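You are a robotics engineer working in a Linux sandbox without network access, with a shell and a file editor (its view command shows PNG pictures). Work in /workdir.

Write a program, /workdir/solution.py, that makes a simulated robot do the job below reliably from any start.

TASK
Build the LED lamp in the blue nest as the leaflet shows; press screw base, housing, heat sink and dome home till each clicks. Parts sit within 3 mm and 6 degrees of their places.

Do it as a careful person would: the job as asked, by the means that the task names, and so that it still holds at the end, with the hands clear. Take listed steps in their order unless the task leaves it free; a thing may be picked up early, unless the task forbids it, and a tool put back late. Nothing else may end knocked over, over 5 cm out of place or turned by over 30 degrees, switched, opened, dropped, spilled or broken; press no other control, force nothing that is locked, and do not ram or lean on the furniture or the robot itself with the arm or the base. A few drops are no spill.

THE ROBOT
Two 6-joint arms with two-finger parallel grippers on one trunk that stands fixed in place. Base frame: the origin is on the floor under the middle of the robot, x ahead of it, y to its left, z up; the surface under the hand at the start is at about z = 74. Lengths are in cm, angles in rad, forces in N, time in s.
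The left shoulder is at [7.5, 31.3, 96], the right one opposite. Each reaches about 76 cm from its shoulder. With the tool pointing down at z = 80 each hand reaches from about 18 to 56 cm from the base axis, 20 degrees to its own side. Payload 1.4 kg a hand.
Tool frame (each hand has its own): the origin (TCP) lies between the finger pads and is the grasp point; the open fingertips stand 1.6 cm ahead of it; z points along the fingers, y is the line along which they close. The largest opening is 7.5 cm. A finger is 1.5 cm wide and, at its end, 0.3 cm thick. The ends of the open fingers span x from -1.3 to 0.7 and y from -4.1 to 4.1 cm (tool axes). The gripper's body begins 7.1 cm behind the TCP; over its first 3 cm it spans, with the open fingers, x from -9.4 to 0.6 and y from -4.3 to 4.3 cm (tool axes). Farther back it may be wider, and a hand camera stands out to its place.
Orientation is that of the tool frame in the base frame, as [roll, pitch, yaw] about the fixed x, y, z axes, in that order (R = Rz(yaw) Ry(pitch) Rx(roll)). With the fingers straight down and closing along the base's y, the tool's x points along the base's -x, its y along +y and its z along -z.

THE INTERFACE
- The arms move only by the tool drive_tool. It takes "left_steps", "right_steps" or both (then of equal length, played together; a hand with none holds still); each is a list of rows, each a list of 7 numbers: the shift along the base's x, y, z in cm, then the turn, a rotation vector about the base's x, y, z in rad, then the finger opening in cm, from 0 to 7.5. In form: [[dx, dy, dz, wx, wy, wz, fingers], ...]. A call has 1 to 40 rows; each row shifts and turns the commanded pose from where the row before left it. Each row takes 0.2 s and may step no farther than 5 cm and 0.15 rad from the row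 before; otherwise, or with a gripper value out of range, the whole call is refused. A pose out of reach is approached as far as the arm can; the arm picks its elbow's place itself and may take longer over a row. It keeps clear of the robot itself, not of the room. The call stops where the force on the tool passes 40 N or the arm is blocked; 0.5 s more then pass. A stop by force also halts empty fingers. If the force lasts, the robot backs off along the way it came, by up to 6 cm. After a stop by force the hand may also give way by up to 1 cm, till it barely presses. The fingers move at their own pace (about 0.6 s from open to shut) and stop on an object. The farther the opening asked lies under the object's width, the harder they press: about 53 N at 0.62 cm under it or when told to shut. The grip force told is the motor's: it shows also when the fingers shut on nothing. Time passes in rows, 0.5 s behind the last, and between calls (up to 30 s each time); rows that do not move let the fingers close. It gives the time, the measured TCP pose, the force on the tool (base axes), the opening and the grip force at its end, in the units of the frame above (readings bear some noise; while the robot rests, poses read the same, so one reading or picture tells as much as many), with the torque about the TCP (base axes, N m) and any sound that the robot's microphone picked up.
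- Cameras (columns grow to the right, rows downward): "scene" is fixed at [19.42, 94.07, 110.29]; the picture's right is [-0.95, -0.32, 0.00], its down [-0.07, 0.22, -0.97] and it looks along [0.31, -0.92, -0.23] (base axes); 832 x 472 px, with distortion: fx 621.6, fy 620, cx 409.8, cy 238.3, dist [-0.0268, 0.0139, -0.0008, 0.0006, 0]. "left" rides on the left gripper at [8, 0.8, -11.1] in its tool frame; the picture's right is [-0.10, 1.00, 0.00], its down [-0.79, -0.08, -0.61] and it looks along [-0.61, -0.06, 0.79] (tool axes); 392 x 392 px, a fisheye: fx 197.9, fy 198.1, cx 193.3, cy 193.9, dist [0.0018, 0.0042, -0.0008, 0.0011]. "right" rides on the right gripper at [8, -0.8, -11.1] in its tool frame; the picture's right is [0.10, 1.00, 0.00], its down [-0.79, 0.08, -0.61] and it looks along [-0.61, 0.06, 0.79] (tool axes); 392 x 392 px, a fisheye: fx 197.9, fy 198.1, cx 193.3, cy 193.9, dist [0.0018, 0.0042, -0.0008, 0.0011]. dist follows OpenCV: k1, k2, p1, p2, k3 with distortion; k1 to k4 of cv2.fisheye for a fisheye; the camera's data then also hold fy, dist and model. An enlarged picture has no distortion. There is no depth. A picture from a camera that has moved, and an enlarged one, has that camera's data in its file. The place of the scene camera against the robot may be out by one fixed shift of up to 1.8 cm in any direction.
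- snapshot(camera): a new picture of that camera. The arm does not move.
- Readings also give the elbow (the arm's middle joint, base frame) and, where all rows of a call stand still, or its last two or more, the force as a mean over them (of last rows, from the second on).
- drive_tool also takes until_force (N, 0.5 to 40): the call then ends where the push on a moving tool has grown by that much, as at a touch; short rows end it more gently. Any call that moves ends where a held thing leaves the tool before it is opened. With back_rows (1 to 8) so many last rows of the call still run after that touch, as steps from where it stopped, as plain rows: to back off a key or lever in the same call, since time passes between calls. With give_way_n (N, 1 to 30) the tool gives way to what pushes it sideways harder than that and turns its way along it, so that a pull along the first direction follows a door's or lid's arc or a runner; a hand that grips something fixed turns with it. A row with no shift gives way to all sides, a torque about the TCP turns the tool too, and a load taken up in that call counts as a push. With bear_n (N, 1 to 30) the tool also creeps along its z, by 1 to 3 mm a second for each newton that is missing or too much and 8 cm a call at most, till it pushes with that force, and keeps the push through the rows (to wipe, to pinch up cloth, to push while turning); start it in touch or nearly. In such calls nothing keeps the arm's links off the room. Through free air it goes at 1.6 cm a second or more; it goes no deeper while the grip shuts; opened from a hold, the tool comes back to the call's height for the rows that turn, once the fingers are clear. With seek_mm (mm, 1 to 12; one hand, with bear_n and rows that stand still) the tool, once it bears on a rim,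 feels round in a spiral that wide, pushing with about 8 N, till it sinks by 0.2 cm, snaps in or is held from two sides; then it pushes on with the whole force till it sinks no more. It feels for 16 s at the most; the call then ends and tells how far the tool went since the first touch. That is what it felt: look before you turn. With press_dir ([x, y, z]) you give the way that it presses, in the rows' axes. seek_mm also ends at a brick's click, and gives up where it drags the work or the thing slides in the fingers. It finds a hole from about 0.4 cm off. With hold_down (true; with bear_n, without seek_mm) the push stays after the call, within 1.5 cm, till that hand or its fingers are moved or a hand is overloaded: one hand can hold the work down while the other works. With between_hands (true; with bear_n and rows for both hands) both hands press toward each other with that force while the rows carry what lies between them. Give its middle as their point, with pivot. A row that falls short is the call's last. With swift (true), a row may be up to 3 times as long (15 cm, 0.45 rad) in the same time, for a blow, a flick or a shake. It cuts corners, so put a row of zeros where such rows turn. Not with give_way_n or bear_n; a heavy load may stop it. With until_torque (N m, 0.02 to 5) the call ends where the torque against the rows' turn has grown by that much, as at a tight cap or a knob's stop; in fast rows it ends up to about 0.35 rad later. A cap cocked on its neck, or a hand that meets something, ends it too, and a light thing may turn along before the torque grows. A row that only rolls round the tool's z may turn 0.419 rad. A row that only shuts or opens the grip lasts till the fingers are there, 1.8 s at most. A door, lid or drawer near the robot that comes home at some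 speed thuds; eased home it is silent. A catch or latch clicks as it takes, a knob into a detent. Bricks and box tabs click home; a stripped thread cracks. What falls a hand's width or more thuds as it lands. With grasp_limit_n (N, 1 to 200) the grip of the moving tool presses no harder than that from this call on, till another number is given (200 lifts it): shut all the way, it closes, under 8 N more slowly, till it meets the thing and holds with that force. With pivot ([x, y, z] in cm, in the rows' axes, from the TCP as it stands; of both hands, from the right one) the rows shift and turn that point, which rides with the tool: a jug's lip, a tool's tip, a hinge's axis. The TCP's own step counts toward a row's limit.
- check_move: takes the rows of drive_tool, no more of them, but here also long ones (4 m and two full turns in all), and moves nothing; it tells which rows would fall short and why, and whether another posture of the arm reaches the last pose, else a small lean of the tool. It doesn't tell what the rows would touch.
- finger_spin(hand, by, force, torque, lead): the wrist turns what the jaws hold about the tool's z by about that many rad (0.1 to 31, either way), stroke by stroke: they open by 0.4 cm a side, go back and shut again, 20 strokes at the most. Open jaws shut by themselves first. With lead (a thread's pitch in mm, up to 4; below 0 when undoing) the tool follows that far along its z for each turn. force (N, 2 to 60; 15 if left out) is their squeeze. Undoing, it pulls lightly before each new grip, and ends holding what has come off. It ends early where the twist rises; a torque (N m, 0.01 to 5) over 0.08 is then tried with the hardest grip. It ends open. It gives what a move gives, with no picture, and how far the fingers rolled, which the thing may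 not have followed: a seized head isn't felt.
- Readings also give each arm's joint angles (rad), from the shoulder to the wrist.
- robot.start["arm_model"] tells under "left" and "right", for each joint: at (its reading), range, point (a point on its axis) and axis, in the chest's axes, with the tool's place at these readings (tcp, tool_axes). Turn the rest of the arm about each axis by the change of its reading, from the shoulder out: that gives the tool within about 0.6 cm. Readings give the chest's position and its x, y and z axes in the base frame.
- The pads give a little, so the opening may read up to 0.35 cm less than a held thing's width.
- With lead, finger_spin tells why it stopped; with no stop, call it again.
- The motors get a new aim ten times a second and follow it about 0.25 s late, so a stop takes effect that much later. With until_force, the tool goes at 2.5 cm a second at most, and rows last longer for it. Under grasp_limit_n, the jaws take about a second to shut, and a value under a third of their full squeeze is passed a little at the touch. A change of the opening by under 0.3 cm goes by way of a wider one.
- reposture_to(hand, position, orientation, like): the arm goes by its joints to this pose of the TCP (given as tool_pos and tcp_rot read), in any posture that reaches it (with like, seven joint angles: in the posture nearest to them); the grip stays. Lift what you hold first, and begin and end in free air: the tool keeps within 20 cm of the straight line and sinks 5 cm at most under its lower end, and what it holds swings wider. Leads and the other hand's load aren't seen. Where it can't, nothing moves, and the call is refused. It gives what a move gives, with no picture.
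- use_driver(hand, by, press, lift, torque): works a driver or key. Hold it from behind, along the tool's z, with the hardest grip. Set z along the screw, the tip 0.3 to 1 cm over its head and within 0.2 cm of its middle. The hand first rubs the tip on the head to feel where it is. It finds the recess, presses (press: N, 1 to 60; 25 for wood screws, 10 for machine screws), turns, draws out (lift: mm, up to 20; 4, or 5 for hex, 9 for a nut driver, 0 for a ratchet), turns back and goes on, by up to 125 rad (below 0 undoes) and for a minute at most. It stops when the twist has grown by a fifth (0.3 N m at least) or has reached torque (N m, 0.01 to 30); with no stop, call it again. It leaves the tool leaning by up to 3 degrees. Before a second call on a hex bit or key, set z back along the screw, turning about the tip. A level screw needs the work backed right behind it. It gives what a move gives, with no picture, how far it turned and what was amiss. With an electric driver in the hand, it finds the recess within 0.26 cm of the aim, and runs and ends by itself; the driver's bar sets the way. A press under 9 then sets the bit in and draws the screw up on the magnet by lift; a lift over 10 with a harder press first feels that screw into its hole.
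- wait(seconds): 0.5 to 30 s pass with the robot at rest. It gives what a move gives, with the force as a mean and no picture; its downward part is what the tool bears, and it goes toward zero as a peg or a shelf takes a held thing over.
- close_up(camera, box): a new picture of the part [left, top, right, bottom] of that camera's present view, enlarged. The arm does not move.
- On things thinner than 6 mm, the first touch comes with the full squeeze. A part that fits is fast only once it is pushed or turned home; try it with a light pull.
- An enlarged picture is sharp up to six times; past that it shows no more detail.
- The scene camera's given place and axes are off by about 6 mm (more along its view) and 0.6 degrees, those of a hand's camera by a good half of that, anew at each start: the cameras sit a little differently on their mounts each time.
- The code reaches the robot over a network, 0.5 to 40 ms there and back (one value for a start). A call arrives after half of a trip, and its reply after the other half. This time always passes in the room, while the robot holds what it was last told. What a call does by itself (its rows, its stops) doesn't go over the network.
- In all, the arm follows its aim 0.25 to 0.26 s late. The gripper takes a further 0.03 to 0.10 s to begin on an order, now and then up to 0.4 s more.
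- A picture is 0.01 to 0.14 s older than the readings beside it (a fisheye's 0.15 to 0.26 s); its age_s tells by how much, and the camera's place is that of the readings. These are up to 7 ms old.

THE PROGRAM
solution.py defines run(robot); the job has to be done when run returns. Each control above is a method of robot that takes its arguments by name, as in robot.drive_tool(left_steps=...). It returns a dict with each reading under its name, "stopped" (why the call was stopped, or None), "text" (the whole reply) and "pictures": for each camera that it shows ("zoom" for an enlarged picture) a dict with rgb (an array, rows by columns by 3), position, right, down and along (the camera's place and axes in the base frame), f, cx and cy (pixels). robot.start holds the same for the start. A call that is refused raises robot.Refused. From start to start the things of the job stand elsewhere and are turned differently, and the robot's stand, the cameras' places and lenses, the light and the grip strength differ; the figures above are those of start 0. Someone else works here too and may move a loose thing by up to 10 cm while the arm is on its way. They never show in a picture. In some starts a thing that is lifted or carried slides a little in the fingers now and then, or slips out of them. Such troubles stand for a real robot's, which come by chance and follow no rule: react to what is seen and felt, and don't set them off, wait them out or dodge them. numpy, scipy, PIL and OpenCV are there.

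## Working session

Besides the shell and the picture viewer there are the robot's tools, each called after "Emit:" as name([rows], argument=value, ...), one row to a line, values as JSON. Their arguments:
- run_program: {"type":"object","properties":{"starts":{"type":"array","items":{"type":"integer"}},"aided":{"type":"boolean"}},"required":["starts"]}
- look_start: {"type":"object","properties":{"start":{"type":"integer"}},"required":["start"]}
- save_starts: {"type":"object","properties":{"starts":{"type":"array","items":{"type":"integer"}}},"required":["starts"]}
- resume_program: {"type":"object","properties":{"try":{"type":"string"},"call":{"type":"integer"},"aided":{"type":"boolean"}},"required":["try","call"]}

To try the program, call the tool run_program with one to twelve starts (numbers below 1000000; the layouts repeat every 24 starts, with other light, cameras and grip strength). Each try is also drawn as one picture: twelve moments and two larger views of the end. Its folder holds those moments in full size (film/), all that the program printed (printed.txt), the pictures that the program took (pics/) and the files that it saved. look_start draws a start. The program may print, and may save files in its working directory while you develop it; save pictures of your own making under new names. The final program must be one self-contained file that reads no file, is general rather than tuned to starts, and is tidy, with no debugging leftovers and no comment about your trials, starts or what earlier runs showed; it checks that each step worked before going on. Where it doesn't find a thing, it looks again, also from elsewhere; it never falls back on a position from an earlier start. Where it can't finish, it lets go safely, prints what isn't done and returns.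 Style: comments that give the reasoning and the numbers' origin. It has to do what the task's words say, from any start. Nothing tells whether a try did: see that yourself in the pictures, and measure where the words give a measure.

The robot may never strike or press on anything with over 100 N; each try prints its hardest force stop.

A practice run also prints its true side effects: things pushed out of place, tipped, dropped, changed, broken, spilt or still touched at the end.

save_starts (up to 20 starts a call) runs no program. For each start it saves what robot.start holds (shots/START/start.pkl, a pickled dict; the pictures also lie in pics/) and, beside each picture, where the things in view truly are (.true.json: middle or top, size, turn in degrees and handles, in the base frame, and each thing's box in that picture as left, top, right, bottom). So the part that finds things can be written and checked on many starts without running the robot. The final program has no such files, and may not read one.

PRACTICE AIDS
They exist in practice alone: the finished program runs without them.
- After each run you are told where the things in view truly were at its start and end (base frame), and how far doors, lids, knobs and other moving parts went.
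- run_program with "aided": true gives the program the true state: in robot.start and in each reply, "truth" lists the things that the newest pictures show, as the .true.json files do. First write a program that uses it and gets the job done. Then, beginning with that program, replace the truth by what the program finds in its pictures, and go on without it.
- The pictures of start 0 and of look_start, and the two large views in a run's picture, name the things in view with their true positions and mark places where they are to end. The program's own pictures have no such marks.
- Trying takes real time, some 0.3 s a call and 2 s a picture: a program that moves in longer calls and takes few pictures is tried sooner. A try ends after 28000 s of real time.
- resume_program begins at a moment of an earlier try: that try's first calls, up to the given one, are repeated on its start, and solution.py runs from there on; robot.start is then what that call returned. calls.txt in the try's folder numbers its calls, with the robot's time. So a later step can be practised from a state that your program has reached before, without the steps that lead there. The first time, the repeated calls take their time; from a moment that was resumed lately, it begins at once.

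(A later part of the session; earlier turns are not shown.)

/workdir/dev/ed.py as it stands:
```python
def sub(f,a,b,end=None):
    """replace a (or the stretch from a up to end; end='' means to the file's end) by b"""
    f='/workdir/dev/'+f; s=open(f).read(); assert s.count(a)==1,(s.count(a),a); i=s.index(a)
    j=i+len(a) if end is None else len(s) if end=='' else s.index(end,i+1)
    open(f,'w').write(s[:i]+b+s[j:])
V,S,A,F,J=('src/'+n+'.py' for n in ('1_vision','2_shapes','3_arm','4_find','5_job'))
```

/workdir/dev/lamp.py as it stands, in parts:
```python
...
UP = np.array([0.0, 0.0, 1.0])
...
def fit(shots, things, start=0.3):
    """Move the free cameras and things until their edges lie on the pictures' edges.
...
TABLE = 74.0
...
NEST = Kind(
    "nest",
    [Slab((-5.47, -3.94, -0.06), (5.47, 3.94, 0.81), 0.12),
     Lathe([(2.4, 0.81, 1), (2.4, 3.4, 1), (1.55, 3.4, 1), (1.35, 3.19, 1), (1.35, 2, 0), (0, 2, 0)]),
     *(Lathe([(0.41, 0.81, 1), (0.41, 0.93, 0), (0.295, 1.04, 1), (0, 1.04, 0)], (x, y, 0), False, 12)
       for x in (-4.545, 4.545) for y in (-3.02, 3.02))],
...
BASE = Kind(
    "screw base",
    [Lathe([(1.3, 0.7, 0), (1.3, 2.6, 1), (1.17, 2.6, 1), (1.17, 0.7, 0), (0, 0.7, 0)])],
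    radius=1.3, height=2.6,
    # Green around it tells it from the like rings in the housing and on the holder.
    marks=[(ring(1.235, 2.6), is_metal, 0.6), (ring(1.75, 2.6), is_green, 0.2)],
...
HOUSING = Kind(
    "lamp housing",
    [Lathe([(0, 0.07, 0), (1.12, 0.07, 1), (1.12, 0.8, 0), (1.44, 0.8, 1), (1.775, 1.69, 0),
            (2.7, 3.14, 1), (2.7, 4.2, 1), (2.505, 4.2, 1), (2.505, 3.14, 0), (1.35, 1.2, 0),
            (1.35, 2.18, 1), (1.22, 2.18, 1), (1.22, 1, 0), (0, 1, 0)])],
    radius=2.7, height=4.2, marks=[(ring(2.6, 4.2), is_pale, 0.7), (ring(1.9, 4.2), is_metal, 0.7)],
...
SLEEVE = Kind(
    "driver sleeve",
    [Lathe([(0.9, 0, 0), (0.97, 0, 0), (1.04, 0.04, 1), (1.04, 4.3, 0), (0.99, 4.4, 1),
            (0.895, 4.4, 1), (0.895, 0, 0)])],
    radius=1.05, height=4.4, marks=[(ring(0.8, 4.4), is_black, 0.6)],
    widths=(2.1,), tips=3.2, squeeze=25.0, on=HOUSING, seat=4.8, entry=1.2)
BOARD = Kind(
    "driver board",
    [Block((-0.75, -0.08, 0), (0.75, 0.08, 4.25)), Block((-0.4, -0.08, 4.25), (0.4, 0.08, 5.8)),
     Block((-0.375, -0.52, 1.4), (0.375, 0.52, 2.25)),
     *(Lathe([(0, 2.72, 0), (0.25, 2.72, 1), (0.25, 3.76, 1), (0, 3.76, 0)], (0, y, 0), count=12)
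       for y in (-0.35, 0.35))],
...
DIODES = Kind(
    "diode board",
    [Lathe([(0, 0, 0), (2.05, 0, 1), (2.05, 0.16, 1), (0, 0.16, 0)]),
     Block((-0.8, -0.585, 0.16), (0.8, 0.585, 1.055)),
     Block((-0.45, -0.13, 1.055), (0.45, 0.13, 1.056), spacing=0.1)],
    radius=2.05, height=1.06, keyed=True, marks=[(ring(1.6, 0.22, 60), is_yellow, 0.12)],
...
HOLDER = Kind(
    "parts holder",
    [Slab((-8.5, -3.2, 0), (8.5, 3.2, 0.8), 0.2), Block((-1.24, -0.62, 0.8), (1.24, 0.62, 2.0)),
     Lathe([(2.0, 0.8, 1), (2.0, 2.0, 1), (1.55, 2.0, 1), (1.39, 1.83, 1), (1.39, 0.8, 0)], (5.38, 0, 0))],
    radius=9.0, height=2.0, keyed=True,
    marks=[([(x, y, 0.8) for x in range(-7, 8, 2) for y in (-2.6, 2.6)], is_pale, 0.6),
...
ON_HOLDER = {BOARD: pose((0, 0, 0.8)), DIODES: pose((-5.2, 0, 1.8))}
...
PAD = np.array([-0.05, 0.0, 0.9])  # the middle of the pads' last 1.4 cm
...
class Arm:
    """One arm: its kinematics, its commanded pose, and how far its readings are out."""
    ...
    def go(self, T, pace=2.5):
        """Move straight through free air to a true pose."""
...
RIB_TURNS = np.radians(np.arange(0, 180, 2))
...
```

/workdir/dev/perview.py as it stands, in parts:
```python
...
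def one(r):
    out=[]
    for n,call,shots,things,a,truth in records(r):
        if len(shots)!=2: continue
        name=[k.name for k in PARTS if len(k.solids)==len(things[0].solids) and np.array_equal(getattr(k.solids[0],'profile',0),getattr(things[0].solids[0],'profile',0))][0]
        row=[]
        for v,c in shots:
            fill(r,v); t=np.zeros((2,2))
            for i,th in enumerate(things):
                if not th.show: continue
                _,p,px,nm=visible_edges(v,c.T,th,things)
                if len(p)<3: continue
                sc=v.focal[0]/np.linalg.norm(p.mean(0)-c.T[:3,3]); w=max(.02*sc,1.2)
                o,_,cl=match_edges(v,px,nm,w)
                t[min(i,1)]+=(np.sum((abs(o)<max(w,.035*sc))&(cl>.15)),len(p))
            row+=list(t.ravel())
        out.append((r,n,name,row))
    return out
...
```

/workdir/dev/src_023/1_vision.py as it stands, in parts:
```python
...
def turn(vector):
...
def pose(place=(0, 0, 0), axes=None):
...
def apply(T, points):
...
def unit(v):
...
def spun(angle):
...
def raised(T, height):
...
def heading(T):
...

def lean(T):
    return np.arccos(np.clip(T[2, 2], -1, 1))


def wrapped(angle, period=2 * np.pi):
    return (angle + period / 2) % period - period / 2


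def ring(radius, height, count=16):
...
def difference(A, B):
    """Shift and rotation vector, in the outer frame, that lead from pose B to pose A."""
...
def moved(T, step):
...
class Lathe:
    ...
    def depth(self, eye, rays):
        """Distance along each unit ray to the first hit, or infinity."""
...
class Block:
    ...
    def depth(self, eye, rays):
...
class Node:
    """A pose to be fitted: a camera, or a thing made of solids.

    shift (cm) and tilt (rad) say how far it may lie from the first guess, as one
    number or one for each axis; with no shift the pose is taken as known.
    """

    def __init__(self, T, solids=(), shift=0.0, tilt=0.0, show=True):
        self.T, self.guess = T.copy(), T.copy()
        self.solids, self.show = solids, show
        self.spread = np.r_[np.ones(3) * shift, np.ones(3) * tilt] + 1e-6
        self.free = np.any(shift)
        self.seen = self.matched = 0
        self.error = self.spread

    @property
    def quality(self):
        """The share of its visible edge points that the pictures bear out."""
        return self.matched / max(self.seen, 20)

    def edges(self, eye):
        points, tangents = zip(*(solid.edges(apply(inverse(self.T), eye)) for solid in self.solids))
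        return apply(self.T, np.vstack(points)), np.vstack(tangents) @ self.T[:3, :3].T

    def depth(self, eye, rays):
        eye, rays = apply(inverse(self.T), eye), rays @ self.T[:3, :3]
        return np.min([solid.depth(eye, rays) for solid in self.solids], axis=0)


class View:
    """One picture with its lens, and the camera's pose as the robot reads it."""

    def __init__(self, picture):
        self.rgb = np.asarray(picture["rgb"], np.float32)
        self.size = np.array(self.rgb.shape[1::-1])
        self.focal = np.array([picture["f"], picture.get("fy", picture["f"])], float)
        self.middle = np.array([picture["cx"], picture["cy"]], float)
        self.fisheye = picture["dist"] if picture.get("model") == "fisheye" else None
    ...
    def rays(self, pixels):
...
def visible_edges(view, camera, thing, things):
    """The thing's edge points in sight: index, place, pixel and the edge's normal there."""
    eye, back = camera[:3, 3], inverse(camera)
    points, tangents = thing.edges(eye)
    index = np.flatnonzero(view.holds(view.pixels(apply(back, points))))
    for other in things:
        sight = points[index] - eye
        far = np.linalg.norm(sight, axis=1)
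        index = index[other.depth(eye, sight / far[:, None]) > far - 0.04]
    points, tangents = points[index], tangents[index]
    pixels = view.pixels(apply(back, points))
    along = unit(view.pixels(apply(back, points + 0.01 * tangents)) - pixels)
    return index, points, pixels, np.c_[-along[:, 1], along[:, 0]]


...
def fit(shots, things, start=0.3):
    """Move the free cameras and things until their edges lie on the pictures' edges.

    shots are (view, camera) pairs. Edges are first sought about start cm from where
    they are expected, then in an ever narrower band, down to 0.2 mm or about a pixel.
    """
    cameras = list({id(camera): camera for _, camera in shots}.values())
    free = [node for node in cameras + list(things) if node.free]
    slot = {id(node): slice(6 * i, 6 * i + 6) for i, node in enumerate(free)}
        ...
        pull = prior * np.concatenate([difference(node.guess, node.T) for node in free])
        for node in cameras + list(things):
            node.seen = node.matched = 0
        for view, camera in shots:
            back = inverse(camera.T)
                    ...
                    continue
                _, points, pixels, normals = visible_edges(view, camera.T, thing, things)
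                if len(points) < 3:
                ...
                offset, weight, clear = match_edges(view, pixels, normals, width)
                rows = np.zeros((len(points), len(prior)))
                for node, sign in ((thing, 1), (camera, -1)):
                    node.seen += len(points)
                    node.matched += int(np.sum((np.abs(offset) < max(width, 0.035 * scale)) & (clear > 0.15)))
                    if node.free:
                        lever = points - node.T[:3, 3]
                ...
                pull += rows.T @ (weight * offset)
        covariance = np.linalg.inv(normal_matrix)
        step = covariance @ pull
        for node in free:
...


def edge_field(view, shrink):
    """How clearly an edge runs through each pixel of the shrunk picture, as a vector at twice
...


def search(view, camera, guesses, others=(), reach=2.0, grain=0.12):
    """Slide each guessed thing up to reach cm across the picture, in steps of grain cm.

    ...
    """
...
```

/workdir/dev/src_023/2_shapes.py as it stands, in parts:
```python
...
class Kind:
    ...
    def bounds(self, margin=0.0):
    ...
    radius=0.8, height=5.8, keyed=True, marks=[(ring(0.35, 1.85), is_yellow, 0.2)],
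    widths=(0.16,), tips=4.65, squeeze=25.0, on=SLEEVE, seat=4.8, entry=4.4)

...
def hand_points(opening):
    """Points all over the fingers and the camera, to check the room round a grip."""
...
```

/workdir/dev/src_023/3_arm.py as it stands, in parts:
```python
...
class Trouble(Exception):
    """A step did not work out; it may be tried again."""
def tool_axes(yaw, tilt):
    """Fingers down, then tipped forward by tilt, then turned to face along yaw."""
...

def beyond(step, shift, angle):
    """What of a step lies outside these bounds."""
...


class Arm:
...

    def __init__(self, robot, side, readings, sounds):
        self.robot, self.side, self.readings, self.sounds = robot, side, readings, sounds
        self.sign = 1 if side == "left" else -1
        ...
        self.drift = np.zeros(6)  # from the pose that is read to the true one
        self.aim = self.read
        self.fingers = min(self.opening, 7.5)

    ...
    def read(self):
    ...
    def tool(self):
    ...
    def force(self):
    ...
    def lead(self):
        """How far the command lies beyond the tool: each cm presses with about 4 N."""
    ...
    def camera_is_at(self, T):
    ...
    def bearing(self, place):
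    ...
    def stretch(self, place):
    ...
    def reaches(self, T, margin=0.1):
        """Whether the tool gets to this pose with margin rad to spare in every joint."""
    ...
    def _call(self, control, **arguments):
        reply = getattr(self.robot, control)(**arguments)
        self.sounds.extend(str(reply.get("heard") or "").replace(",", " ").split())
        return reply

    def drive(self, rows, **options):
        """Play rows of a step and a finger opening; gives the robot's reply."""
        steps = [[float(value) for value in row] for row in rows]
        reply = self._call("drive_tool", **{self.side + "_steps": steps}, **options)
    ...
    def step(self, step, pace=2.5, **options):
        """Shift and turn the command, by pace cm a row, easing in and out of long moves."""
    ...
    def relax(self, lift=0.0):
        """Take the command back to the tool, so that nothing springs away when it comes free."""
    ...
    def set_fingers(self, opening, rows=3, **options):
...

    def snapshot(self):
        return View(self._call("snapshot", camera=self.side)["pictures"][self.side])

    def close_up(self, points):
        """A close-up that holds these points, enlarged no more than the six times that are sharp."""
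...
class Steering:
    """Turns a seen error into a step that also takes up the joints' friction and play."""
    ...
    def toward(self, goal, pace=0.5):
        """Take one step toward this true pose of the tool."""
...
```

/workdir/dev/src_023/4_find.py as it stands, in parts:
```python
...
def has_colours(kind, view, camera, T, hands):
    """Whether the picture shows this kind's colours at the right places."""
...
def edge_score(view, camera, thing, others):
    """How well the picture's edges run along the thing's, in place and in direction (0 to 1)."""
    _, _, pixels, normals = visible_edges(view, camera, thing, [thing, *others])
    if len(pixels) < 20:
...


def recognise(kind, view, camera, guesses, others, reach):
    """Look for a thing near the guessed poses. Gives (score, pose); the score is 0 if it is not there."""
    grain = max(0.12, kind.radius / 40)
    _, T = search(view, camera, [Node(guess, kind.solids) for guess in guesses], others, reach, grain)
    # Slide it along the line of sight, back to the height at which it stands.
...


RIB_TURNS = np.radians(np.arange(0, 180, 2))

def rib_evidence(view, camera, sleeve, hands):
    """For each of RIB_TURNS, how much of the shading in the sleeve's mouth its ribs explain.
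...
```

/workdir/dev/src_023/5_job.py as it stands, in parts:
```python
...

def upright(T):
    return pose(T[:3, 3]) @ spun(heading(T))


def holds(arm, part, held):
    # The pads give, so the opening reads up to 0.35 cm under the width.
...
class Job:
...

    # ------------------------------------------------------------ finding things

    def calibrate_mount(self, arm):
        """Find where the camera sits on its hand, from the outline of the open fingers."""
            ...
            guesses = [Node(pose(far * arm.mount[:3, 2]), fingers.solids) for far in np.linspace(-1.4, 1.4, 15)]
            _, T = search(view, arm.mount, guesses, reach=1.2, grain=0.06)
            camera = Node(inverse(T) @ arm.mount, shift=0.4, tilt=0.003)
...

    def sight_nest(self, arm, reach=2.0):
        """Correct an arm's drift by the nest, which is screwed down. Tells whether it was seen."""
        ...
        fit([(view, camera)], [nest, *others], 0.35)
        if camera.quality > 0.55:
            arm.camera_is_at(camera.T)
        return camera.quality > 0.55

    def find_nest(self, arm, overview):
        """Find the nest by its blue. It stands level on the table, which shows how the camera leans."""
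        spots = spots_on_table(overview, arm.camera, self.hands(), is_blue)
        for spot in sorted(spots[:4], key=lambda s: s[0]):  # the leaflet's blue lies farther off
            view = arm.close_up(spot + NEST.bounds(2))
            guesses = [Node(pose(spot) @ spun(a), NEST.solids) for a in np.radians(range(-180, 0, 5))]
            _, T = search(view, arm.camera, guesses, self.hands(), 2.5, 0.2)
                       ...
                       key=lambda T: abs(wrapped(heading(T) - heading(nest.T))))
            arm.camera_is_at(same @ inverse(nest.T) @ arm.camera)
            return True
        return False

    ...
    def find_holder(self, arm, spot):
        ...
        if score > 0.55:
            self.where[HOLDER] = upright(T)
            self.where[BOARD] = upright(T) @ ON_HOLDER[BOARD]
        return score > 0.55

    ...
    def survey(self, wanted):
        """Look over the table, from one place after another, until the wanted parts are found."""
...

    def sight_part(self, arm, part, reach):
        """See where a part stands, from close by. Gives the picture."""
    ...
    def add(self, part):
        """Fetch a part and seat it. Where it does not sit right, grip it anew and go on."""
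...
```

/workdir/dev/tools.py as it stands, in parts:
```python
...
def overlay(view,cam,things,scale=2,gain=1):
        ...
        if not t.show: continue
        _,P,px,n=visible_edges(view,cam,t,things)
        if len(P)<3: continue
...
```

```bash
cd /workdir/dev; python3 - <<'E'
from ed import *
sub(V,"        self.seen = self.matched = 0\n        self.error = self.spread\n","        self.tally = np.zeros((1, 2))  # for each picture: its edge points borne out, and those in sight\n")
sub(V,"        return self.matched / max(self.seen, 20)","        matched, seen = self.tally.sum(axis=0)\n        return matched / max(seen, 20)")
sub(V,"    cameras = list({id(camera): camera for _, camera in shots}.values())\n    free = [node for node in cameras + list(things) if node.free]","    nodes = [camera for _, camera in shots] + list(things)\n    free = [node for node in nodes if node.free]")
sub(V,"        for node in cameras + list(things):\n            node.seen = node.matched = 0\n        for view, camera in shots:","        for node in nodes:\n            node.tally = np.zeros((len(shots), 2))\n        for shot, (view, camera) in enumerate(shots):")
sub(V,"                rows = np.zeros((len(points), len(prior)))\n","                matched = (np.abs(offset) < max(width, 0.035 * scale)) & (clear > 0.15)\n                rows = np.zeros((len(points), len(prior)))\n")
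sub(V,"                    node.seen += len(points)\n","                    node.tally[shot] += matched.sum(), len(points)\n","                    if node.free:")
sub(V,"        covariance = np.linalg.inv(normal_matrix)\n","""        step = np.linalg.solve(normal_matrix, pull)
        for node in free:
            node.T = moved(node.T, step[slot[id(node)]])


""","def edge_field")
sub(V,"def search(",'''def search(view, camera, guesses, others=(), reach=2.0, grain=0.12, accept=lambda T: True):
    """Slide each guessed thing up to reach cm across the picture, in steps of grain cm.

    Gives the pose of the best match that is accepted, else the first guess.
    """
    eye, back = camera[:3, 3], inverse(camera)
    scale = view.focal[0] / np.linalg.norm(guesses[0].T[:3, 3] - eye)
    shrink = max(1.0, grain * scale)
    n = int(reach * scale / shrink) + 1
    field = np.pad(edge_field(view, shrink), ((n, n + 1), (n, n + 1), (0, 0)))
    found = []
    for thing in guesses:
        _, points, pixels, normals = visible_edges(view, camera, thing, [thing, *others])
        if len(points) < 15:
            continue
        doubled = np.c_[normals[:, 0] ** 2 - normals[:, 1] ** 2, 2 * normals[:, 0] * normals[:, 1]]
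        cells = np.round((pixels + 0.5) / shrink - 0.5).astype(int)
        score = sum(field[v:v + 2 * n + 1, u:u + 2 * n + 1] @ d
                    for (u, v), d in zip(cells, doubled.astype(np.float32))) / len(points)
        peaks = score >= cv2.dilate(score, np.ones((9, 9)))
        centre = apply(back, points.mean(axis=0))
        for row, column in np.argwhere(peaks)[np.argsort(-score[peaks])[:8]]:
            ray = view.rays(view.pixels(centre) + shrink * np.array([column - n, row - n]))
            shift = camera[:3, :3] @ (ray * np.linalg.norm(centre) - centre)
            found.append((score[row, column], pose(shift) @ thing.T))
    found.sort(key=lambda match: -match[0])
    return next((T for _, T in found[:8] if accept(T)), guesses[0].T)
''','')
import re
s=open(V).read(); s=s.replace("_, points, pixels, normals = visible_edges","points, pixels, normals = visible_edges").replace("return index, points, pixels, np.c_","return points, pixels, np.c_").replace("in sight: index, place, pixel","in sight: place, pixel"); open(V,'w').write(s)
sub(V,"def lean(T):",'''def upright(T):
    return pose(T[:3, 3]) @ spun(heading(T))


''',"def wrapped")
sub(V,"class View:",'''def joined(nodes, shift=0.0, tilt=0.0):
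    """Several things as one, in the frame of the first."""
    back = inverse(nodes[0].T)
    return Node(nodes[0].T, [Node(back @ node.T, node.solids) for node in nodes], shift, tilt)


class View:''')
sub(F,"_, _, pixels, normals = visible_edges","_, pixels, normals = visible_edges")
sub(F,"    grain = max(0.12, kind.radius / 40)\n",'''    def likely(T):  # only a wide search can stray to something else
        return reach <= 1 or has_colours(kind, view, camera, T, others)

    things = [Node(guess, kind.solids) for guess in guesses]
    T = search(view, camera, things, others, reach, max(0.12, kind.radius / 40), likely)
    thing = Node(at_level(kind, T, camera, guesses[0][2, 3]), kind.solids, 1.0, (0.02, 0.02, 0.15 * kind.keyed))
    fit([(view, Node(camera))], [thing, *others], 0.25)
    return likely(thing.T) * edge_score(view, camera, thing, others), thing.T


''',"RIB_TURNS = ")
sub(F,"def recognise(",'''def at_level(kind, T, camera, level):
    """Slide a thing along the line of sight to the height at which it stands."""
    sight = apply(T, kind.height / 2 * UP) - camera[:3, 3]
    return pose(sight * np.clip((level - T[2, 3]) / sight[2], -0.25, 0.25)) @ T


def recognise(''')
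sub(S,"widths=(0.16,), tips=4.65","widths=(0.16,), tips=4.8")
sub(A,"readings, sounds):\n        self.robot, self.side, self.readings, self.sounds = robot, side, readings, sounds","readings, hear):\n        self.robot, self.side, self.readings, self.hear = robot, side, readings, hear")
sub(A,"        self.aim = self.read\n        self.fingers = min","        self.drift_at_nest = np.zeros(6)\n        self.aim = self.read\n        self.fingers = min")
sub(A,"    @property\n    def force(self):","","    @property\n    def lead")
sub(A,"        reply = getattr(self.robot, control)(**arguments)\n",'''        try:
            reply = getattr(self.robot, control)(**arguments)
        except self.robot.Refused as refusal:
            raise Trouble(f"{control} was refused: {refusal}") from refusal
        for sound in str(reply.get("heard") or "").replace(",", " ").split():
            self.hear(sound)
''',"        return reply\n\n    def drive")
sub(A,"    def snapshot(self):",'''    def open_wide(self):
        if self.opening < 7:
            self.set_fingers(7.5)

    def snapshot(self):''')
sub(A,"def beyond(",'''def facing(tool):
    return wrapped(heading(tool) + np.pi)


def beyond(''')
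E
sed -i 's/_,P,px,n=visible_edges/P,px,n=visible_edges/' tools.py; sed -i 's/_,p,px,nm=visible/p,px,nm=visible/' perview.py
rm src/5_job.py; sed -i "s/^V,S,A,F,J=.*/V,S,A,F,B,J=('src\/'+n+'.py' for n in ('1_vision','2_shapes','3_arm','4_find','5_bench','6_job'))/" ed.py
cat > src/5_bench.py <<'E'
# ---------------------------------------------------------------- the bench


class Bench:
    """The two arms, and what is known of the things before them."""

    def __init__(self, robot):
        readings = dict(robot.start)
        self.arms = [Arm(robot, side, readings, self.hear) for side in ("left", "right")]
        self.where = {}  # the last seen pose of each kind
        self.done = []  # the parts that are in the lamp
        self.caught = set()  # those whose catch holds
        self.in_work = None

    def hear(self, sound):
        """Keep count of the catches. The nest's is by far the weakest: about 1 N against the
        lamp's side undoes it. So what the part in work does not explain is put down to it."""
        if sound == "snap":
            self.caught.add(BASE if self.in_work in self.caught else self.in_work)
        elif sound == "pop" and self.caught:
            self.caught.remove(BASE if BASE in self.caught else max(self.caught, key=PARTS.index))

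    def other(self, arm):
        return self.arms[arm is self.arms[0]]

    def hands(self):
        return [arm.hand() for arm in self.arms]

    def node(self, kind, shift=0.0, tilt=0.0, show=True):
        return Node(self.where[kind], kind.solids, shift, np.array([1, 1, kind.keyed]) * tilt, show)

    def scenery(self, but):
        """All other things, as far as they may hide one."""
        return [self.node(kind, show=False) for kind in (NEST, *PARTS) if kind in self.where and kind is not but]

    def lamp(self, play):
        """What stands in the nest, to be fitted: the clicked parts as one body, the loose ones singly."""
        nodes = {NEST: self.node(NEST)}
        if self.done:
            nodes[BASE] = joined([self.node(part) for part in self.done if part.clicks], 0.04, (0.015, 0.015, 0))
            nodes[BASE].guess = self.seat_of(BASE)
        nodes.update({part: self.node(part, play, 0.3 * play) for part in self.done if not part.clicks})
        return nodes

    def note_lamp(self, nodes):
        """Take over the lamp's fitted poses. What was not seen has moved with the base."""
        if self.done:
            change = nodes[BASE].T @ inverse(self.where[BASE])
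            for part in self.done:
                seen = part in nodes and nodes[part].quality > 0.5
                self.where[part] = nodes[part].T if seen else change @ self.where[part]

    def seat_of(self, part):
        """Where a part belongs: on the lamp's axis, turned like the thing that it goes into."""
        foot = NEST if part is BASE else BASE
        turned = heading(inverse(self.where[foot]) @ self.where[part.on])
        return self.where[foot] @ pose((part.seat - foot.seat) * UP) @ spun(turned)

    def lamp_top(self):
        return max(self.where[kind][2, 3] + kind.height for kind in (NEST, *self.done))

    # ------------------------------------------------------------ getting about

    def park(self, arm, tilt=0.4):
        """Draw a hand back to its own side, out of the other's way."""
        self.travel(arm, pose((30, 33 * arm.sign, TABLE + 22), tool_axes(-0.3 * arm.sign, tilt)))

    def travel(self, arm, goal, hanging=1.8):
        """Go up, across and down, with all that hangs under the TCP clear of parts and lamp."""
        start = arm.tool
        if np.linalg.norm(difference(goal, start) * (1, 1, 1, 10, 10, 10)) < 1.5:
            return
        way = np.linspace(start[:2, 3], goal[:2, 3], 20)
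        top = TABLE + ON_HOLDER[BOARD][2, 3] + BOARD.height
        if self.done and np.linalg.norm(way - self.where[NEST][:2, 3], axis=1).min() < 18:
            top = max(top, self.lamp_top())
        level = top + hanging + 2.0
        if start[2, 3] < level - 0.7:
            arm.go(raised(start, level - start[2, 3]), 1.5)
        swing = facing(goal) - facing(start)
        if abs(swing) > 2.5:  # the short way round might run the wrist into its stop
            arm.go(pose((*way[10], level + 1), turn(swing / 2 * UP) @ start[:3, :3]))
        if goal[2, 3] < level - 0.7:
            arm.go(raised(goal, level - goal[2, 3]))
        arm.go(goal)

    def room(self, points, but=None):
        """The least distance of these points from everything on the table except one part."""
        posts = [(self.where[kind][:3, 3], kind.radius, kind.height)
                 for kind in PARTS if kind in self.where and kind is not but]
        posts += [(self.where[NEST][:3, 3], 2.4, NEST.height)]
        posts += [(apply(self.where[NEST], (x, y, 0)), 2.4, 1.0) for x in (-3.5, 0, 3.5) for y in (-2, 2)]
        if HOLDER in self.where:
            posts += [(apply(self.where[HOLDER], (5.4, 0, 0)), 2.0, 2.0)]
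        gaps = [np.maximum(np.linalg.norm(points[:, :2] - foot[:2], axis=1) - radius,
                           points[:, 2] - foot[2] - height).min() for foot, radius, height in posts]
        # The robot's own stand ends at x = 15.3, 12 cm over the table.
        return min(*gaps, np.maximum(points[:, 0] - 16.0, points[:, 2] - TABLE - 13).min())

    def hidden(self, part, eye, margin):
        """The share of a part's outline, widened by a margin, that other things hide from there."""
        sight = apply(self.where[part], part.bounds(margin)) - eye
        far = np.linalg.norm(sight, axis=1)
        return np.any([thing.depth(eye, unit(sight)) < far - 2 for thing in self.scenery(part)], axis=0).mean()

E
python3 - <<'E'
s=open('src_023/5_job.py').read()
t=s[s.index("    # ------------------------------------------------------------ finding things"):s.index("    def sight_part")].rstrip()+'\n'
t=t.replace("_, T = search","T = search")
open('src/5_bench.py','a').write(t)
from ed import *
sub(B,"        if camera.quality > 0.55:\n            arm.camera_is_at(camera.T)\n        return camera.quality > 0.55\n",'''        if camera.quality > 0.55:
            arm.camera_is_at(camera.T)
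            arm.drift_at_nest = arm.drift.copy()
        return camera.quality > 0.55

    def take_bearings(self, arm):
        """Sight the nest after a long move, by which an arm's drift changes by up to 3 cm."""
        if not (self.sight_nest(arm, 3.0) or self.find_nest(arm, arm.snapshot()) and self.sight_nest(arm, 1.0)):
            raise Trouble("the nest is not to be seen")
''')
sub(B,"def sight_nest(self, arm, reach=2.0)","def sight_nest(self, arm, reach)")
sub(B,"            arm.camera_is_at(same @ inverse(nest.T) @ arm.camera)\n","            arm.camera_is_at(same @ inverse(nest.T) @ arm.camera)\n            arm.drift_at_nest = arm.drift.copy()\n")
sub(B,"            self.where[HOLDER] = upright(T)\n            self.where[BOARD] = upright(T) @ ON_HOLDER[BOARD]","            self.where[HOLDER] = upright(at_level(HOLDER, T, arm.camera, TABLE))\n            self.where[BOARD] = self.where[HOLDER] @ ON_HOLDER[BOARD]")
E
cat > src/6_job.py <<'E'
# ---------------------------------------------------------------- the job


def grip_on(part, yaw, tilt):
    """The tool's pose in the part's frame: pads on its axis, fingertips at their height."""
    axes = tool_axes(yaw, tilt)
    lowest = min((axes @ (x, 0, 1.55))[2] for x in (-0.5, 0.65))
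    return pose(np.r_[-(axes @ PAD)[:2], part.tips - lowest], axes)


class Step:
    """One step of the leaflet: a part is fetched and seated."""

    def __init__(self, bench, part):
        self.bench, self.where, self.part = bench, bench.where, part
        self.arm = self.watcher = None
        self.grip = None  # the tool's planned pose in the part's frame
        self.end = 0.0  # the part's planned turn on its seat
        self.held = None  # the part's pose in the hand
        self.taken_at = None  # the tool's pose, as read, when the part left the table
        self.at_lamp = False

    def run(self):
        """Work until the part sits; each round goes on from where the last one left it."""
        self.bench.in_work, troubled = self.part, False
        for _ in range(10):
            try:
                if troubled:
                    troubled = False
                    self.draw_back()
                if self.held is None and self.at_lamp:
                    if self.sits_right():
                        self.bench.done.append(self.part)
                        return
                    self.take()
                else:
                    if self.held is None:
                        self.pick()
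                    self.carry()
                self.insert()
                self.release()
            except Trouble as trouble:
                print(f"Trouble: {trouble}.")
                troubled = True
        self.draw_back()
        if self.held is not None:
            self.put_back()
        raise Trouble(f"the {self.part.name} could not be seated")

    # ------------------------------------------------------------ picking

    def plan(self, keyed):
        """Choose the easiest arm and grip that take the part and bring it home."""
        bench, part = self.bench, self.part
        here, seat = upright(self.where[part]), upright(bench.seat_of(part))
        options = []
        for arm in bench.arms:
            take, put = arm.bearing(here[:3, 3]), arm.bearing(seat[:3, 3])
            if part.keyed:
                yaws = np.arange(0, 2, 1 / len(part.widths)) * np.pi
            else:
                yaws = take - heading(here) + np.radians(range(-120, 121, 10))
            for yaw in yaws:
                for end in [0, np.pi] if keyed else [put - heading(seat) - yaw]:
                    twists = wrapped(np.array([heading(here) + yaw - take, heading(seat) + end + yaw - put]))
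                    # Tipped by about 0.5 rad, the hand reaches far and its camera sees into the seat.
                    for tilt in np.radians([10, 20, 27, 33, 39, 45]):
                        cost = twists ** 2 @ (1, 1.5) + 12 * (tilt - 0.5) ** 2 + arm.stretch(here[:3, 3]) / 20
                        options.append((cost, arm, grip_on(part, yaw, tilt), end))
        options.sort(key=lambda option: option[0])
        hand = hand_points(max(part.widths) + 1.8)
        # Ever smaller demands: room round the hand, rad to spare in the joints, share out of sight.
        for room, spare, hidden in ((1.2, 0.12, 0.2), (0.6, 0.06, 0.2), (0.3, 0.03, 0.35), (0.0, 0.0, 0.6)):
            for _, arm, grip, end in options:
                take, put = here @ grip, seat @ spun(end) @ grip
                if (bench.room(apply(take, hand), part) > room
                        and all(bench.hidden(part, (raised(take, h) @ arm.mount)[:3, 3], room) < hidden
                                for h in (0, 4))
                        and all(arm.reaches(T, spare)
                                for T in (raised(put, part.entry + 3), raised(take, 7), take, put))):
                    self.arm, self.watcher, self.grip, self.end = arm, bench.other(arm), grip, end
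                    return
        del self.where[part]
        raise Trouble(f"there is no way to reach the {part.name}")

    def sight(self, reach):
        """See where the part stands on the table, from close by. Gives the picture."""
        part, expected = self.part, self.where[self.part]
        view = self.arm.close_up(apply(expected, part.bounds(reach)))
        others = self.bench.hands() + self.bench.scenery(part)
        if part is BOARD:
            others.append(Node(expected @ inverse(ON_HOLDER[BOARD]), HOLDER.solids, show=False))
        score, self.where[part] = recognise(part, view, self.arm.camera, [expected], others, reach)
        if score < 0.45:
            del self.where[part]
            raise Trouble(f"the {part.name} is not where it was seen")
        return view

    def follow(self, reach):
        """Sight the part where it stands still: what seems its shift is the arm's error."""
        if self.at_lamp:
            self.measure(reach)
            return
        before = self.where[self.part]
        self.sight(reach)
        self.arm.drift[:3] -= (self.where[self.part] - before)[:3, 3]
        self.where[self.part] = pose(before[:3, 3], self.where[self.part][:3, :3])

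    def hover(self, over):
        """Bring the open hand to this pose, or as far above it as is safe, and sight the part."""
        bench = self.bench
        while bench.room(apply(over, hand_points(7.5))) < 2.2:  # the arm may be out by 2 cm
            over = raised(over, 0.3)
        bench.park(self.watcher)
        self.arm.open_wide()
        bench.travel(self.arm, over)
        if np.linalg.norm((over - self.where[NEST])[:2, 3]) < 11 and bench.sight_nest(self.arm, 3.0):
            self.sight(3.0)
        else:
            self.follow(3.0)

    def read_ribs(self):
        """Turn the sleeve's frame to its slot. Seen along the slot, the ribs hardly show."""
        self.plan(keyed=False)
        arm, evidence = self.arm, np.zeros(len(RIB_TURNS))
        for twist in (0, 0.7, -0.7, 0.35, -0.35, 1.1, -1.1):
            over = raised(upright(self.where[SLEEVE]) @ spun(twist) @ self.grip, 6.2)
            if twist and not (arm.reaches(over) and self.bench.hidden(SLEEVE, (over @ arm.mount)[:3, 3], 0.5) < 0.35):
                continue
            self.hover(over)
            view = self.sight(0.5)
            others = self.bench.hands() + self.bench.scenery(SLEEVE)
            evidence += rib_evidence(view, arm.camera, self.where[SLEEVE], others)
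            best = RIB_TURNS[evidence.argmax()]
            rivals = evidence[np.abs(wrapped(RIB_TURNS - best, np.pi)) > 0.25]
            if evidence.max() > 1.5 * rivals.max() + 0.08:
                break
        self.where[SLEEVE] = self.where[SLEEVE] @ spun(wrapped(best, np.pi))

    def grip_error(self):
        """How far the tool is beside and above its planned grip."""
        error = difference(self.arm.tool, upright(self.where[self.part]) @ self.grip)
        return np.linalg.norm(error[:2]), error[2]

    def reach_round(self):
        """Steer the open fingers down round the part, with a look after each step."""
        steering = Steering(self.arm)
        clear = self.part.height - self.part.tips + 0.7
        aside, above = self.grip_error()
        for attempt in range(22):
            if above > clear + 0.6:
                height = max(clear, above - 2.0 * (attempt == 0 or aside < 0.6))
            elif aside < 0.35:  # half of the gap beside each finger
                height = 0.0 if above < 0.7 else 0.35
            else:
                height = np.clip(above, 0, clear)
            steering.toward(raised(upright(self.where[self.part]) @ self.grip, height), 0.8)
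            self.follow(0.8)
            aside, above = self.grip_error()
            if aside < 0.1 + 0.01 * attempt and abs(above) < 0.1 + 0.005 * attempt:
                return
        raise Trouble(f"the fingers do not come to the {self.part.name}")

    def holds(self):
        # The pads give, so the opening reads up to 0.35 cm under the width.
        return -0.45 < self.arm.opening - self.part.width(self.grip) < 0.25

    def take(self):
        """Shut the fingers on the part, again if they sit badly."""
        arm, part, width = self.arm, self.part, self.part.width(self.grip)
        for attempt in range(3):
            arm.set_fingers(width + (1.2 if part is DIODES else 1.6))
            self.reach_round()
            arm.set_fingers(max(width - 0.7, 0), rows=6, grasp_limit_n=part.squeeze)
            arm.set_fingers(0, rows=1)
            self.follow(0.8)
            aside, above = self.grip_error()
            # Fingertips 0.25 cm too low would land on the lamp before the part is home.
            if self.holds() and aside < 0.4 and -0.2 - 0.04 * attempt < above < 0.25 + 0.08 * attempt:
                self.held = inverse(arm.tool) @ self.where[part]
                return
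        raise Trouble(f"the fingers get no good hold of the {part.name}")

    def pick(self):
        part = self.part
        if part not in self.where:
            self.bench.survey([part])
        if part not in self.where:
            raise Trouble(f"the {part.name} is nowhere to be seen")
        if part is SLEEVE:
            self.read_ribs()
        for _ in range(2):
            planned = self.where[part]
            self.plan(keyed=part.keyed or part is SLEEVE)
            self.hover(upright(planned) @ self.grip)
            if np.linalg.norm((self.where[part] - planned)[:2, 3]) < 0.6:
                break
        self.take()
        self.taken_at = self.arm.read
        self.arm.go(raised(self.arm.tool, 2.5), 0.5)
        self.check_grip()

    def check_grip(self):
        if not self.holds():
            self.held = None
            if self.at_lamp:  # then it has most likely dropped onto its seat
                self.where[self.part] = raised(self.where[self.part], -self.offset()[2, 3])
            else:
                del self.where[self.part]
            raise Trouble(f"the {self.part.name} has slipped out of the fingers")

    # ------------------------------------------------------------ seeing the part at the lamp

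    def post_watcher(self, tool):
        """Put the free hand where its camera sees the lamp square to the working hand's view."""
        bench, watcher = self.bench, self.watcher
        height = max(bench.lamp_top() + 3, TABLE + 11)
        for angle in np.radians([85, 70, 100, 55]):
            yaw = facing(tool) - watcher.sign * angle
            place = self.where[NEST][:2, 3] - 14.5 * np.array([np.cos(yaw), np.sin(yaw)])
            T = pose((*place, height), tool_axes(yaw, 0.55))
            if watcher.reaches(T) and bench.room(apply(T, hand_points(7.5))) > 1.5:
                break
        watcher.open_wide()
        watcher.drift = watcher.drift_at_nest.copy()
        bench.travel(watcher, T)
        bench.take_bearings(watcher)

    def track(self):
        """Let a held part go with the hand; gives its pose."""
        if self.held is not None:
            self.where[self.part] = self.arm.tool @ self.held
        return self.where[self.part]

    def search_both(self, views, lamp, reach):
        """Find the lamp and then the part in both close-ups, roughly."""
        part, whole = self.part, joined(list(lamp.values()))
        for arm, view in zip((self.arm, self.watcher), views):
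            others = [Node(self.track(), part.solids), *self.bench.hands()]
            found = search(view, arm.camera, [whole], others, reach, 0.06)
            arm.camera_is_at(whole.T @ inverse(found) @ arm.camera)
        # The hand's own camera gives a line of sight; the other tells where on it the part is,
        # and in a wide search also how it has swung between the pads.
        T, others = self.track(), [whole, *self.bench.hands()]
        for swings in ((0, -0.1, 0.1, -0.2, 0.2), (0,))[reach <= 1:]:
            T = search(views[0], self.arm.camera, [Node(T, part.solids)], others, reach, 0.06)
            ray, axis = unit((T - self.arm.camera)[:3, 3]), self.arm.tool[:3, 1]
            middle = pose(part.height / 2 * UP)
            guesses = [Node(moved(T @ middle, np.r_[far * ray, swing * axis]) @ inverse(middle), part.solids)
                       for swing in swings for far in sorted(np.arange(-8, 9) / 8, key=abs)]
            T = search(views[1], self.watcher.camera, guesses, others, 0.1, 0.06)
        self.where[part] = T

    def match(self, reach, least):
        """Fit lamp, part and cameras to a close-up from each hand. The fit is taken only if each
        picture bears out at least this share of the lamp's edges, and of the part's."""
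        bench, part, arms = self.bench, self.part, (self.arm, self.watcher)
        points = np.vstack([apply(self.track(), part.bounds(0.4 + reach)),
                            apply(self.where[NEST], ring(2.9 + reach, NEST.height))])
        views = [arm.close_up(points) for arm in arms]
        lamp = bench.lamp(0.08 if reach else 0.02)
        if reach:
            self.search_both(views, lamp, reach)
        thing = bench.node(part, 0.3, 0.05)
        spreads = [(0.3, 0.012)] * 2 if reach else [(0.15, 0.005), (0.03, 0.0)]
        cameras = [Node(arm.camera, (), *spread) for arm, spread in zip(arms, spreads)]
        fit(list(zip(views, cameras)), [thing, *lamp.values(), *bench.hands()], 0.2 if reach else 0.15)
        matched, seen = np.vstack([thing.tally, cameras[0].tally + cameras[1].tally - thing.tally]).T
        if np.min((matched + 8) / (seen + 8)) < least:  # a handful of points tells nothing
            return False
        for arm, camera in zip(arms, cameras[:2 if reach else 1]):
            arm.camera_is_at(camera.T)
        bench.note_lamp(lamp)
        if seen[:2].sum() < 40:  # deep in the lamp
            self.track()
        else:
            self.where[part] = thing.T
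            if self.held is not None:
                self.held = inverse(self.arm.tool) @ thing.T
        return True

    def measure(self, reach=0.0):
        """See the part and the lamp, searching more widely if they are not where expected."""
        # A true fit bears out 0.6 to 0.95 of the edges, one that is 2 mm out under 0.4.
        for reach, least in ((reach, 0.62), (1.0, 0.55), (1.5, 0.5), (0.5, 0.42)):
            if reach > 1:
                for arm in self.bench.arms:
                    self.bench.sight_nest(arm, 3.0)
            if self.match(reach, least):
                return
        raise Trouble(f"the {self.part.name} is not to be made out at the lamp")

    # ------------------------------------------------------------ placing

    def offset(self):
        """The part's pose on its seat, without such turns about its axis as do not matter."""
        part = self.part
        T = inverse(self.bench.seat_of(part)) @ self.where[part]
        spare = heading(T) - (wrapped(heading(T), np.pi) if part.keyed or part is SLEEVE else 0)
        return T @ spun(-spare)

    def way_in(self):
        """Where over its seat the part should be: off the axis while it has a loose thing to enter."""
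        part = self.part
        if self.offset()[2, 3] < part.entry - 0.5:
            return np.zeros(2)
        return apply(inverse(self.bench.seat_of(part)) @ self.where[part.on], part.on.height * UP)[:2]

    def tool_for(self, height):
        """The tool's pose that puts the held part square over its seat, at this height."""
        bench, seat = self.bench, self.bench.seat_of(self.part)
        goal = seat @ pose((*self.way_in(), height)) @ inverse(seat @ self.offset()) @ self.arm.tool
        if bench.done and height < self.part.entry:
            # A hand that followed the lamp as it pushed it would tip it: lead it back instead.
            tip = difference(bench.seat_of(BASE), self.where[BASE])[3:]
            tip *= max(1 - 0.01 / (np.linalg.norm(tip) + 1e-9), 0)
            goal = moved(self.where[BASE], np.r_[0, 0, 0, tip]) @ inverse(self.where[BASE]) @ goal
        return goal

    def carry(self):
        """Bring the part over the lamp and the other hand's camera beside it."""
        bench, arm = self.bench, self.arm
        seat = upright(bench.seat_of(self.part)) @ spun(self.end)
        over = raised(seat, bench.lamp_top() + 2.0 - seat[2, 3]) @ inverse(self.held)
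        arm.drift = arm.drift_at_nest.copy()
        bench.travel(arm, over, hanging=np.linalg.norm(self.held[:3, 3]))
        self.check_grip()
        self.track()
        self.post_watcher(over)
        bench.take_bearings(arm)
        self.measure(0.8)
        self.at_lamp = True

    def insert(self):
        """Lower the part, with a look after each step, until it is home or sticks."""
        arm, part, caught = self.arm, self.part, self.bench.caught
        steering, snags, in_doubt = Steering(arm), 0, False
        for attempt in range(60):
            offset = self.offset()
            aside, height = np.linalg.norm(offset[:2, 3] - self.way_in()), offset[2, 3]
            gap, pushed = height - part.entry, -arm.lead[2]
            # Once the base is loose under the housing, the next click may be its own.
            in_doubt |= part is HOUSING and not caught
            if (part in caught and (pushed > 1.7 or not in_doubt)) if part.clicks else height < 0.15:
                return
            # The catches take 2 to 4 N; from about 11 N on the lamp tips in the nest.
            if pushed > (2.2 if part.clicks and height < 0.3 else 1.2) or (gap < 0 and aside > 0.45):
                snags += 1
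                if snags > 1 and gap < -0.3:  # it will stay there for a new grip
                    return
                arm.relax(lift=0.6)
                steering = Steering(arm)
            else:
                if gap < -0.2:
                    goal = max(height - 0.6, -0.25 if part.clicks else 0.03)
                elif gap < 0.45 and aside < (0.11 if gap > 0.1 else 0.15):  # the chamfers take 0.15 cm
                    goal = height - 0.3
                else:
                    goal = min(height, part.entry + max(0.25, 2 * aside, 0.35 * gap, gap - 1.5))
                steering.toward(self.tool_for(goal), pace=0.25)
            self.check_grip()
            if attempt == 0:  # the first step turns the wrist through its play
                self.track()
                self.bench.sight_nest(arm, 1.5)
            self.measure()
        raise Trouble(f"the {part.name} does not go in")

    def release(self):
        arm, part, width = self.arm, self.part, self.part.width(self.grip)
        arm.relax()
        self.held = None
        if arm.opening < width + 0.8:
            if part is BOARD:  # opened wider in the sleeve's mouth, the fingertips would take it along
                arm.set_fingers(0.65, rows=1)
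                arm.go(raised(arm.tool, 0.8), 0.4)
            arm.set_fingers(width + 1.5, rows=3)
        arm.go(raised(arm.tool, part.height - part.tips + 2.0), 0.8)

    def sits_right(self):
        """Whether the released part is in its place. If it is not on the lamp at all, it is forgotten."""
        bench, part = self.bench, self.part
        self.arm.open_wide()
        bench.sight_nest(self.arm, 1.5)
        try:
            self.measure(0.4)
        except Trouble:
            if part not in bench.caught:
                self.at_lamp = False
                del self.where[part]
                raise
        if part.clicks:  # its catch holds it exactly in place
            if part in bench.caught:
                self.where[part] = bench.seat_of(part)
            return part in bench.caught
        error = difference(self.offset(), np.eye(4))
        # A little inside the task's 3 mm and 6 degrees, for what the cameras may be out.
        return np.linalg.norm(error[:3]) < 0.25 and np.linalg.norm(error[3:]) < np.radians(5)

    def draw_back(self):
        """Get clear after a trouble. A held part stays in the hand unless it is well into the lamp."""
        for arm in self.bench.arms:
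            arm.relax()
        if self.arm is None:
            return
        if self.held is None or self.at_lamp and self.offset()[2, 3] < self.part.entry - 0.3:
            self.release()

    def put_back(self):
        """Stand the part where it was taken from."""
        arm = self.arm
        self.bench.park(self.watcher)
        over = raised(moved(self.taken_at, arm.drift), 2.0)
        self.bench.travel(arm, over, hanging=np.linalg.norm(self.held[:3, 3]))
        for _ in range(12):
            if arm.lead[2] > -0.9:
                arm.step(np.r_[-0.3 * UP, 0, 0, 0])
        self.release()


def press_base(bench, height):
    """Click the base home under the lamp. Its catch answers only to a push on the base itself,
    so two shut hands pinch it, at this height between nest and housing, and bear down."""
    def fingertips_at(arm, radius, level):
        axes = turn((-0.85 * arm.sign, 0, 0)) @ tool_axes(0, 0)  # leaning clear of the housing's flare
        tip = bench.where[NEST][:3, 3] + (0, arm.sign * radius, level)
        return pose(tip - axes @ (0.05, 0, 1.55), axes)

    bench.in_work = BASE
    for arm in bench.arms:
        bench.park(arm)
    try:
        for arm in bench.arms:
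            bench.travel(arm, fingertips_at(arm, 9, 12))
            bench.take_bearings(arm)
            arm.set_fingers(0)
            arm.go(fingertips_at(arm, 5, 6.5))
            steering = Steering(arm)
            for radius in (3.5, 2.5, 2.0, 1.75, *[1.6] * 6):  # they touch at 1.5
                goal = fingertips_at(arm, radius, height + 0.5 * (radius - 1.6))
                if not bench.sight_nest(arm, 1.0):
                    bench.take_bearings(arm)
                if radius == 1.6 and np.abs(difference(goal, arm.tool)).max() < 0.12:
                    break
                steering.toward(goal)
        for _ in range(16):
            slack = [arm for arm in bench.arms if -arm.sign * arm.lead[1] < 0.9]  # under 3 N, they slide
            for arm in slack or bench.arms:
                arm.step(np.array([0, -0.2 * arm.sign, 0, 0, 0, 0] if slack else [0, 0, -0.25, 0, 0, 0]))
            if BASE in bench.caught or all(arm.lead[2] < -1.2 for arm in bench.arms):
                break
    finally:
        # Fingers under the housing must go out sideways before they may rise.
        under = [arm for arm in bench.arms if arm.tool[2, 3] < TABLE + 10]
        for arm in under:
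            arm.relax()
        for arm in under:
            arm.go(fingertips_at(arm, 4, 5), 0.5)
            arm.go(fingertips_at(arm, 9, 12))
            arm.open_wide()


def build(bench):
    for arm in bench.arms:
        bench.calibrate_mount(arm)
    bench.survey(PARTS)
    for part in PARTS:
        Step(bench, part).run()
    for height in (4.05, 3.85, 4.25, 4.05):
        if BASE not in bench.caught:
            try:
                press_base(bench, height)
            except Trouble as trouble:
                print(f"Trouble: {trouble}.")


def run(robot):
    bench = Bench(robot)
    for work in (lambda: build(bench), *(lambda arm=arm: bench.park(arm) for arm in bench.arms)):
        try:
            work()
        except Trouble as trouble:
            print(f"Stopped: {trouble}.")
    undone = [part.name for part in PARTS if part not in (bench.caught if part.clicks else bench.done)]
    print("Not home: " + ", ".join(undone) + "." if undone else "The lamp is built; all four catches hold.")
E
./build.sh full
```

```text
(no output)
```

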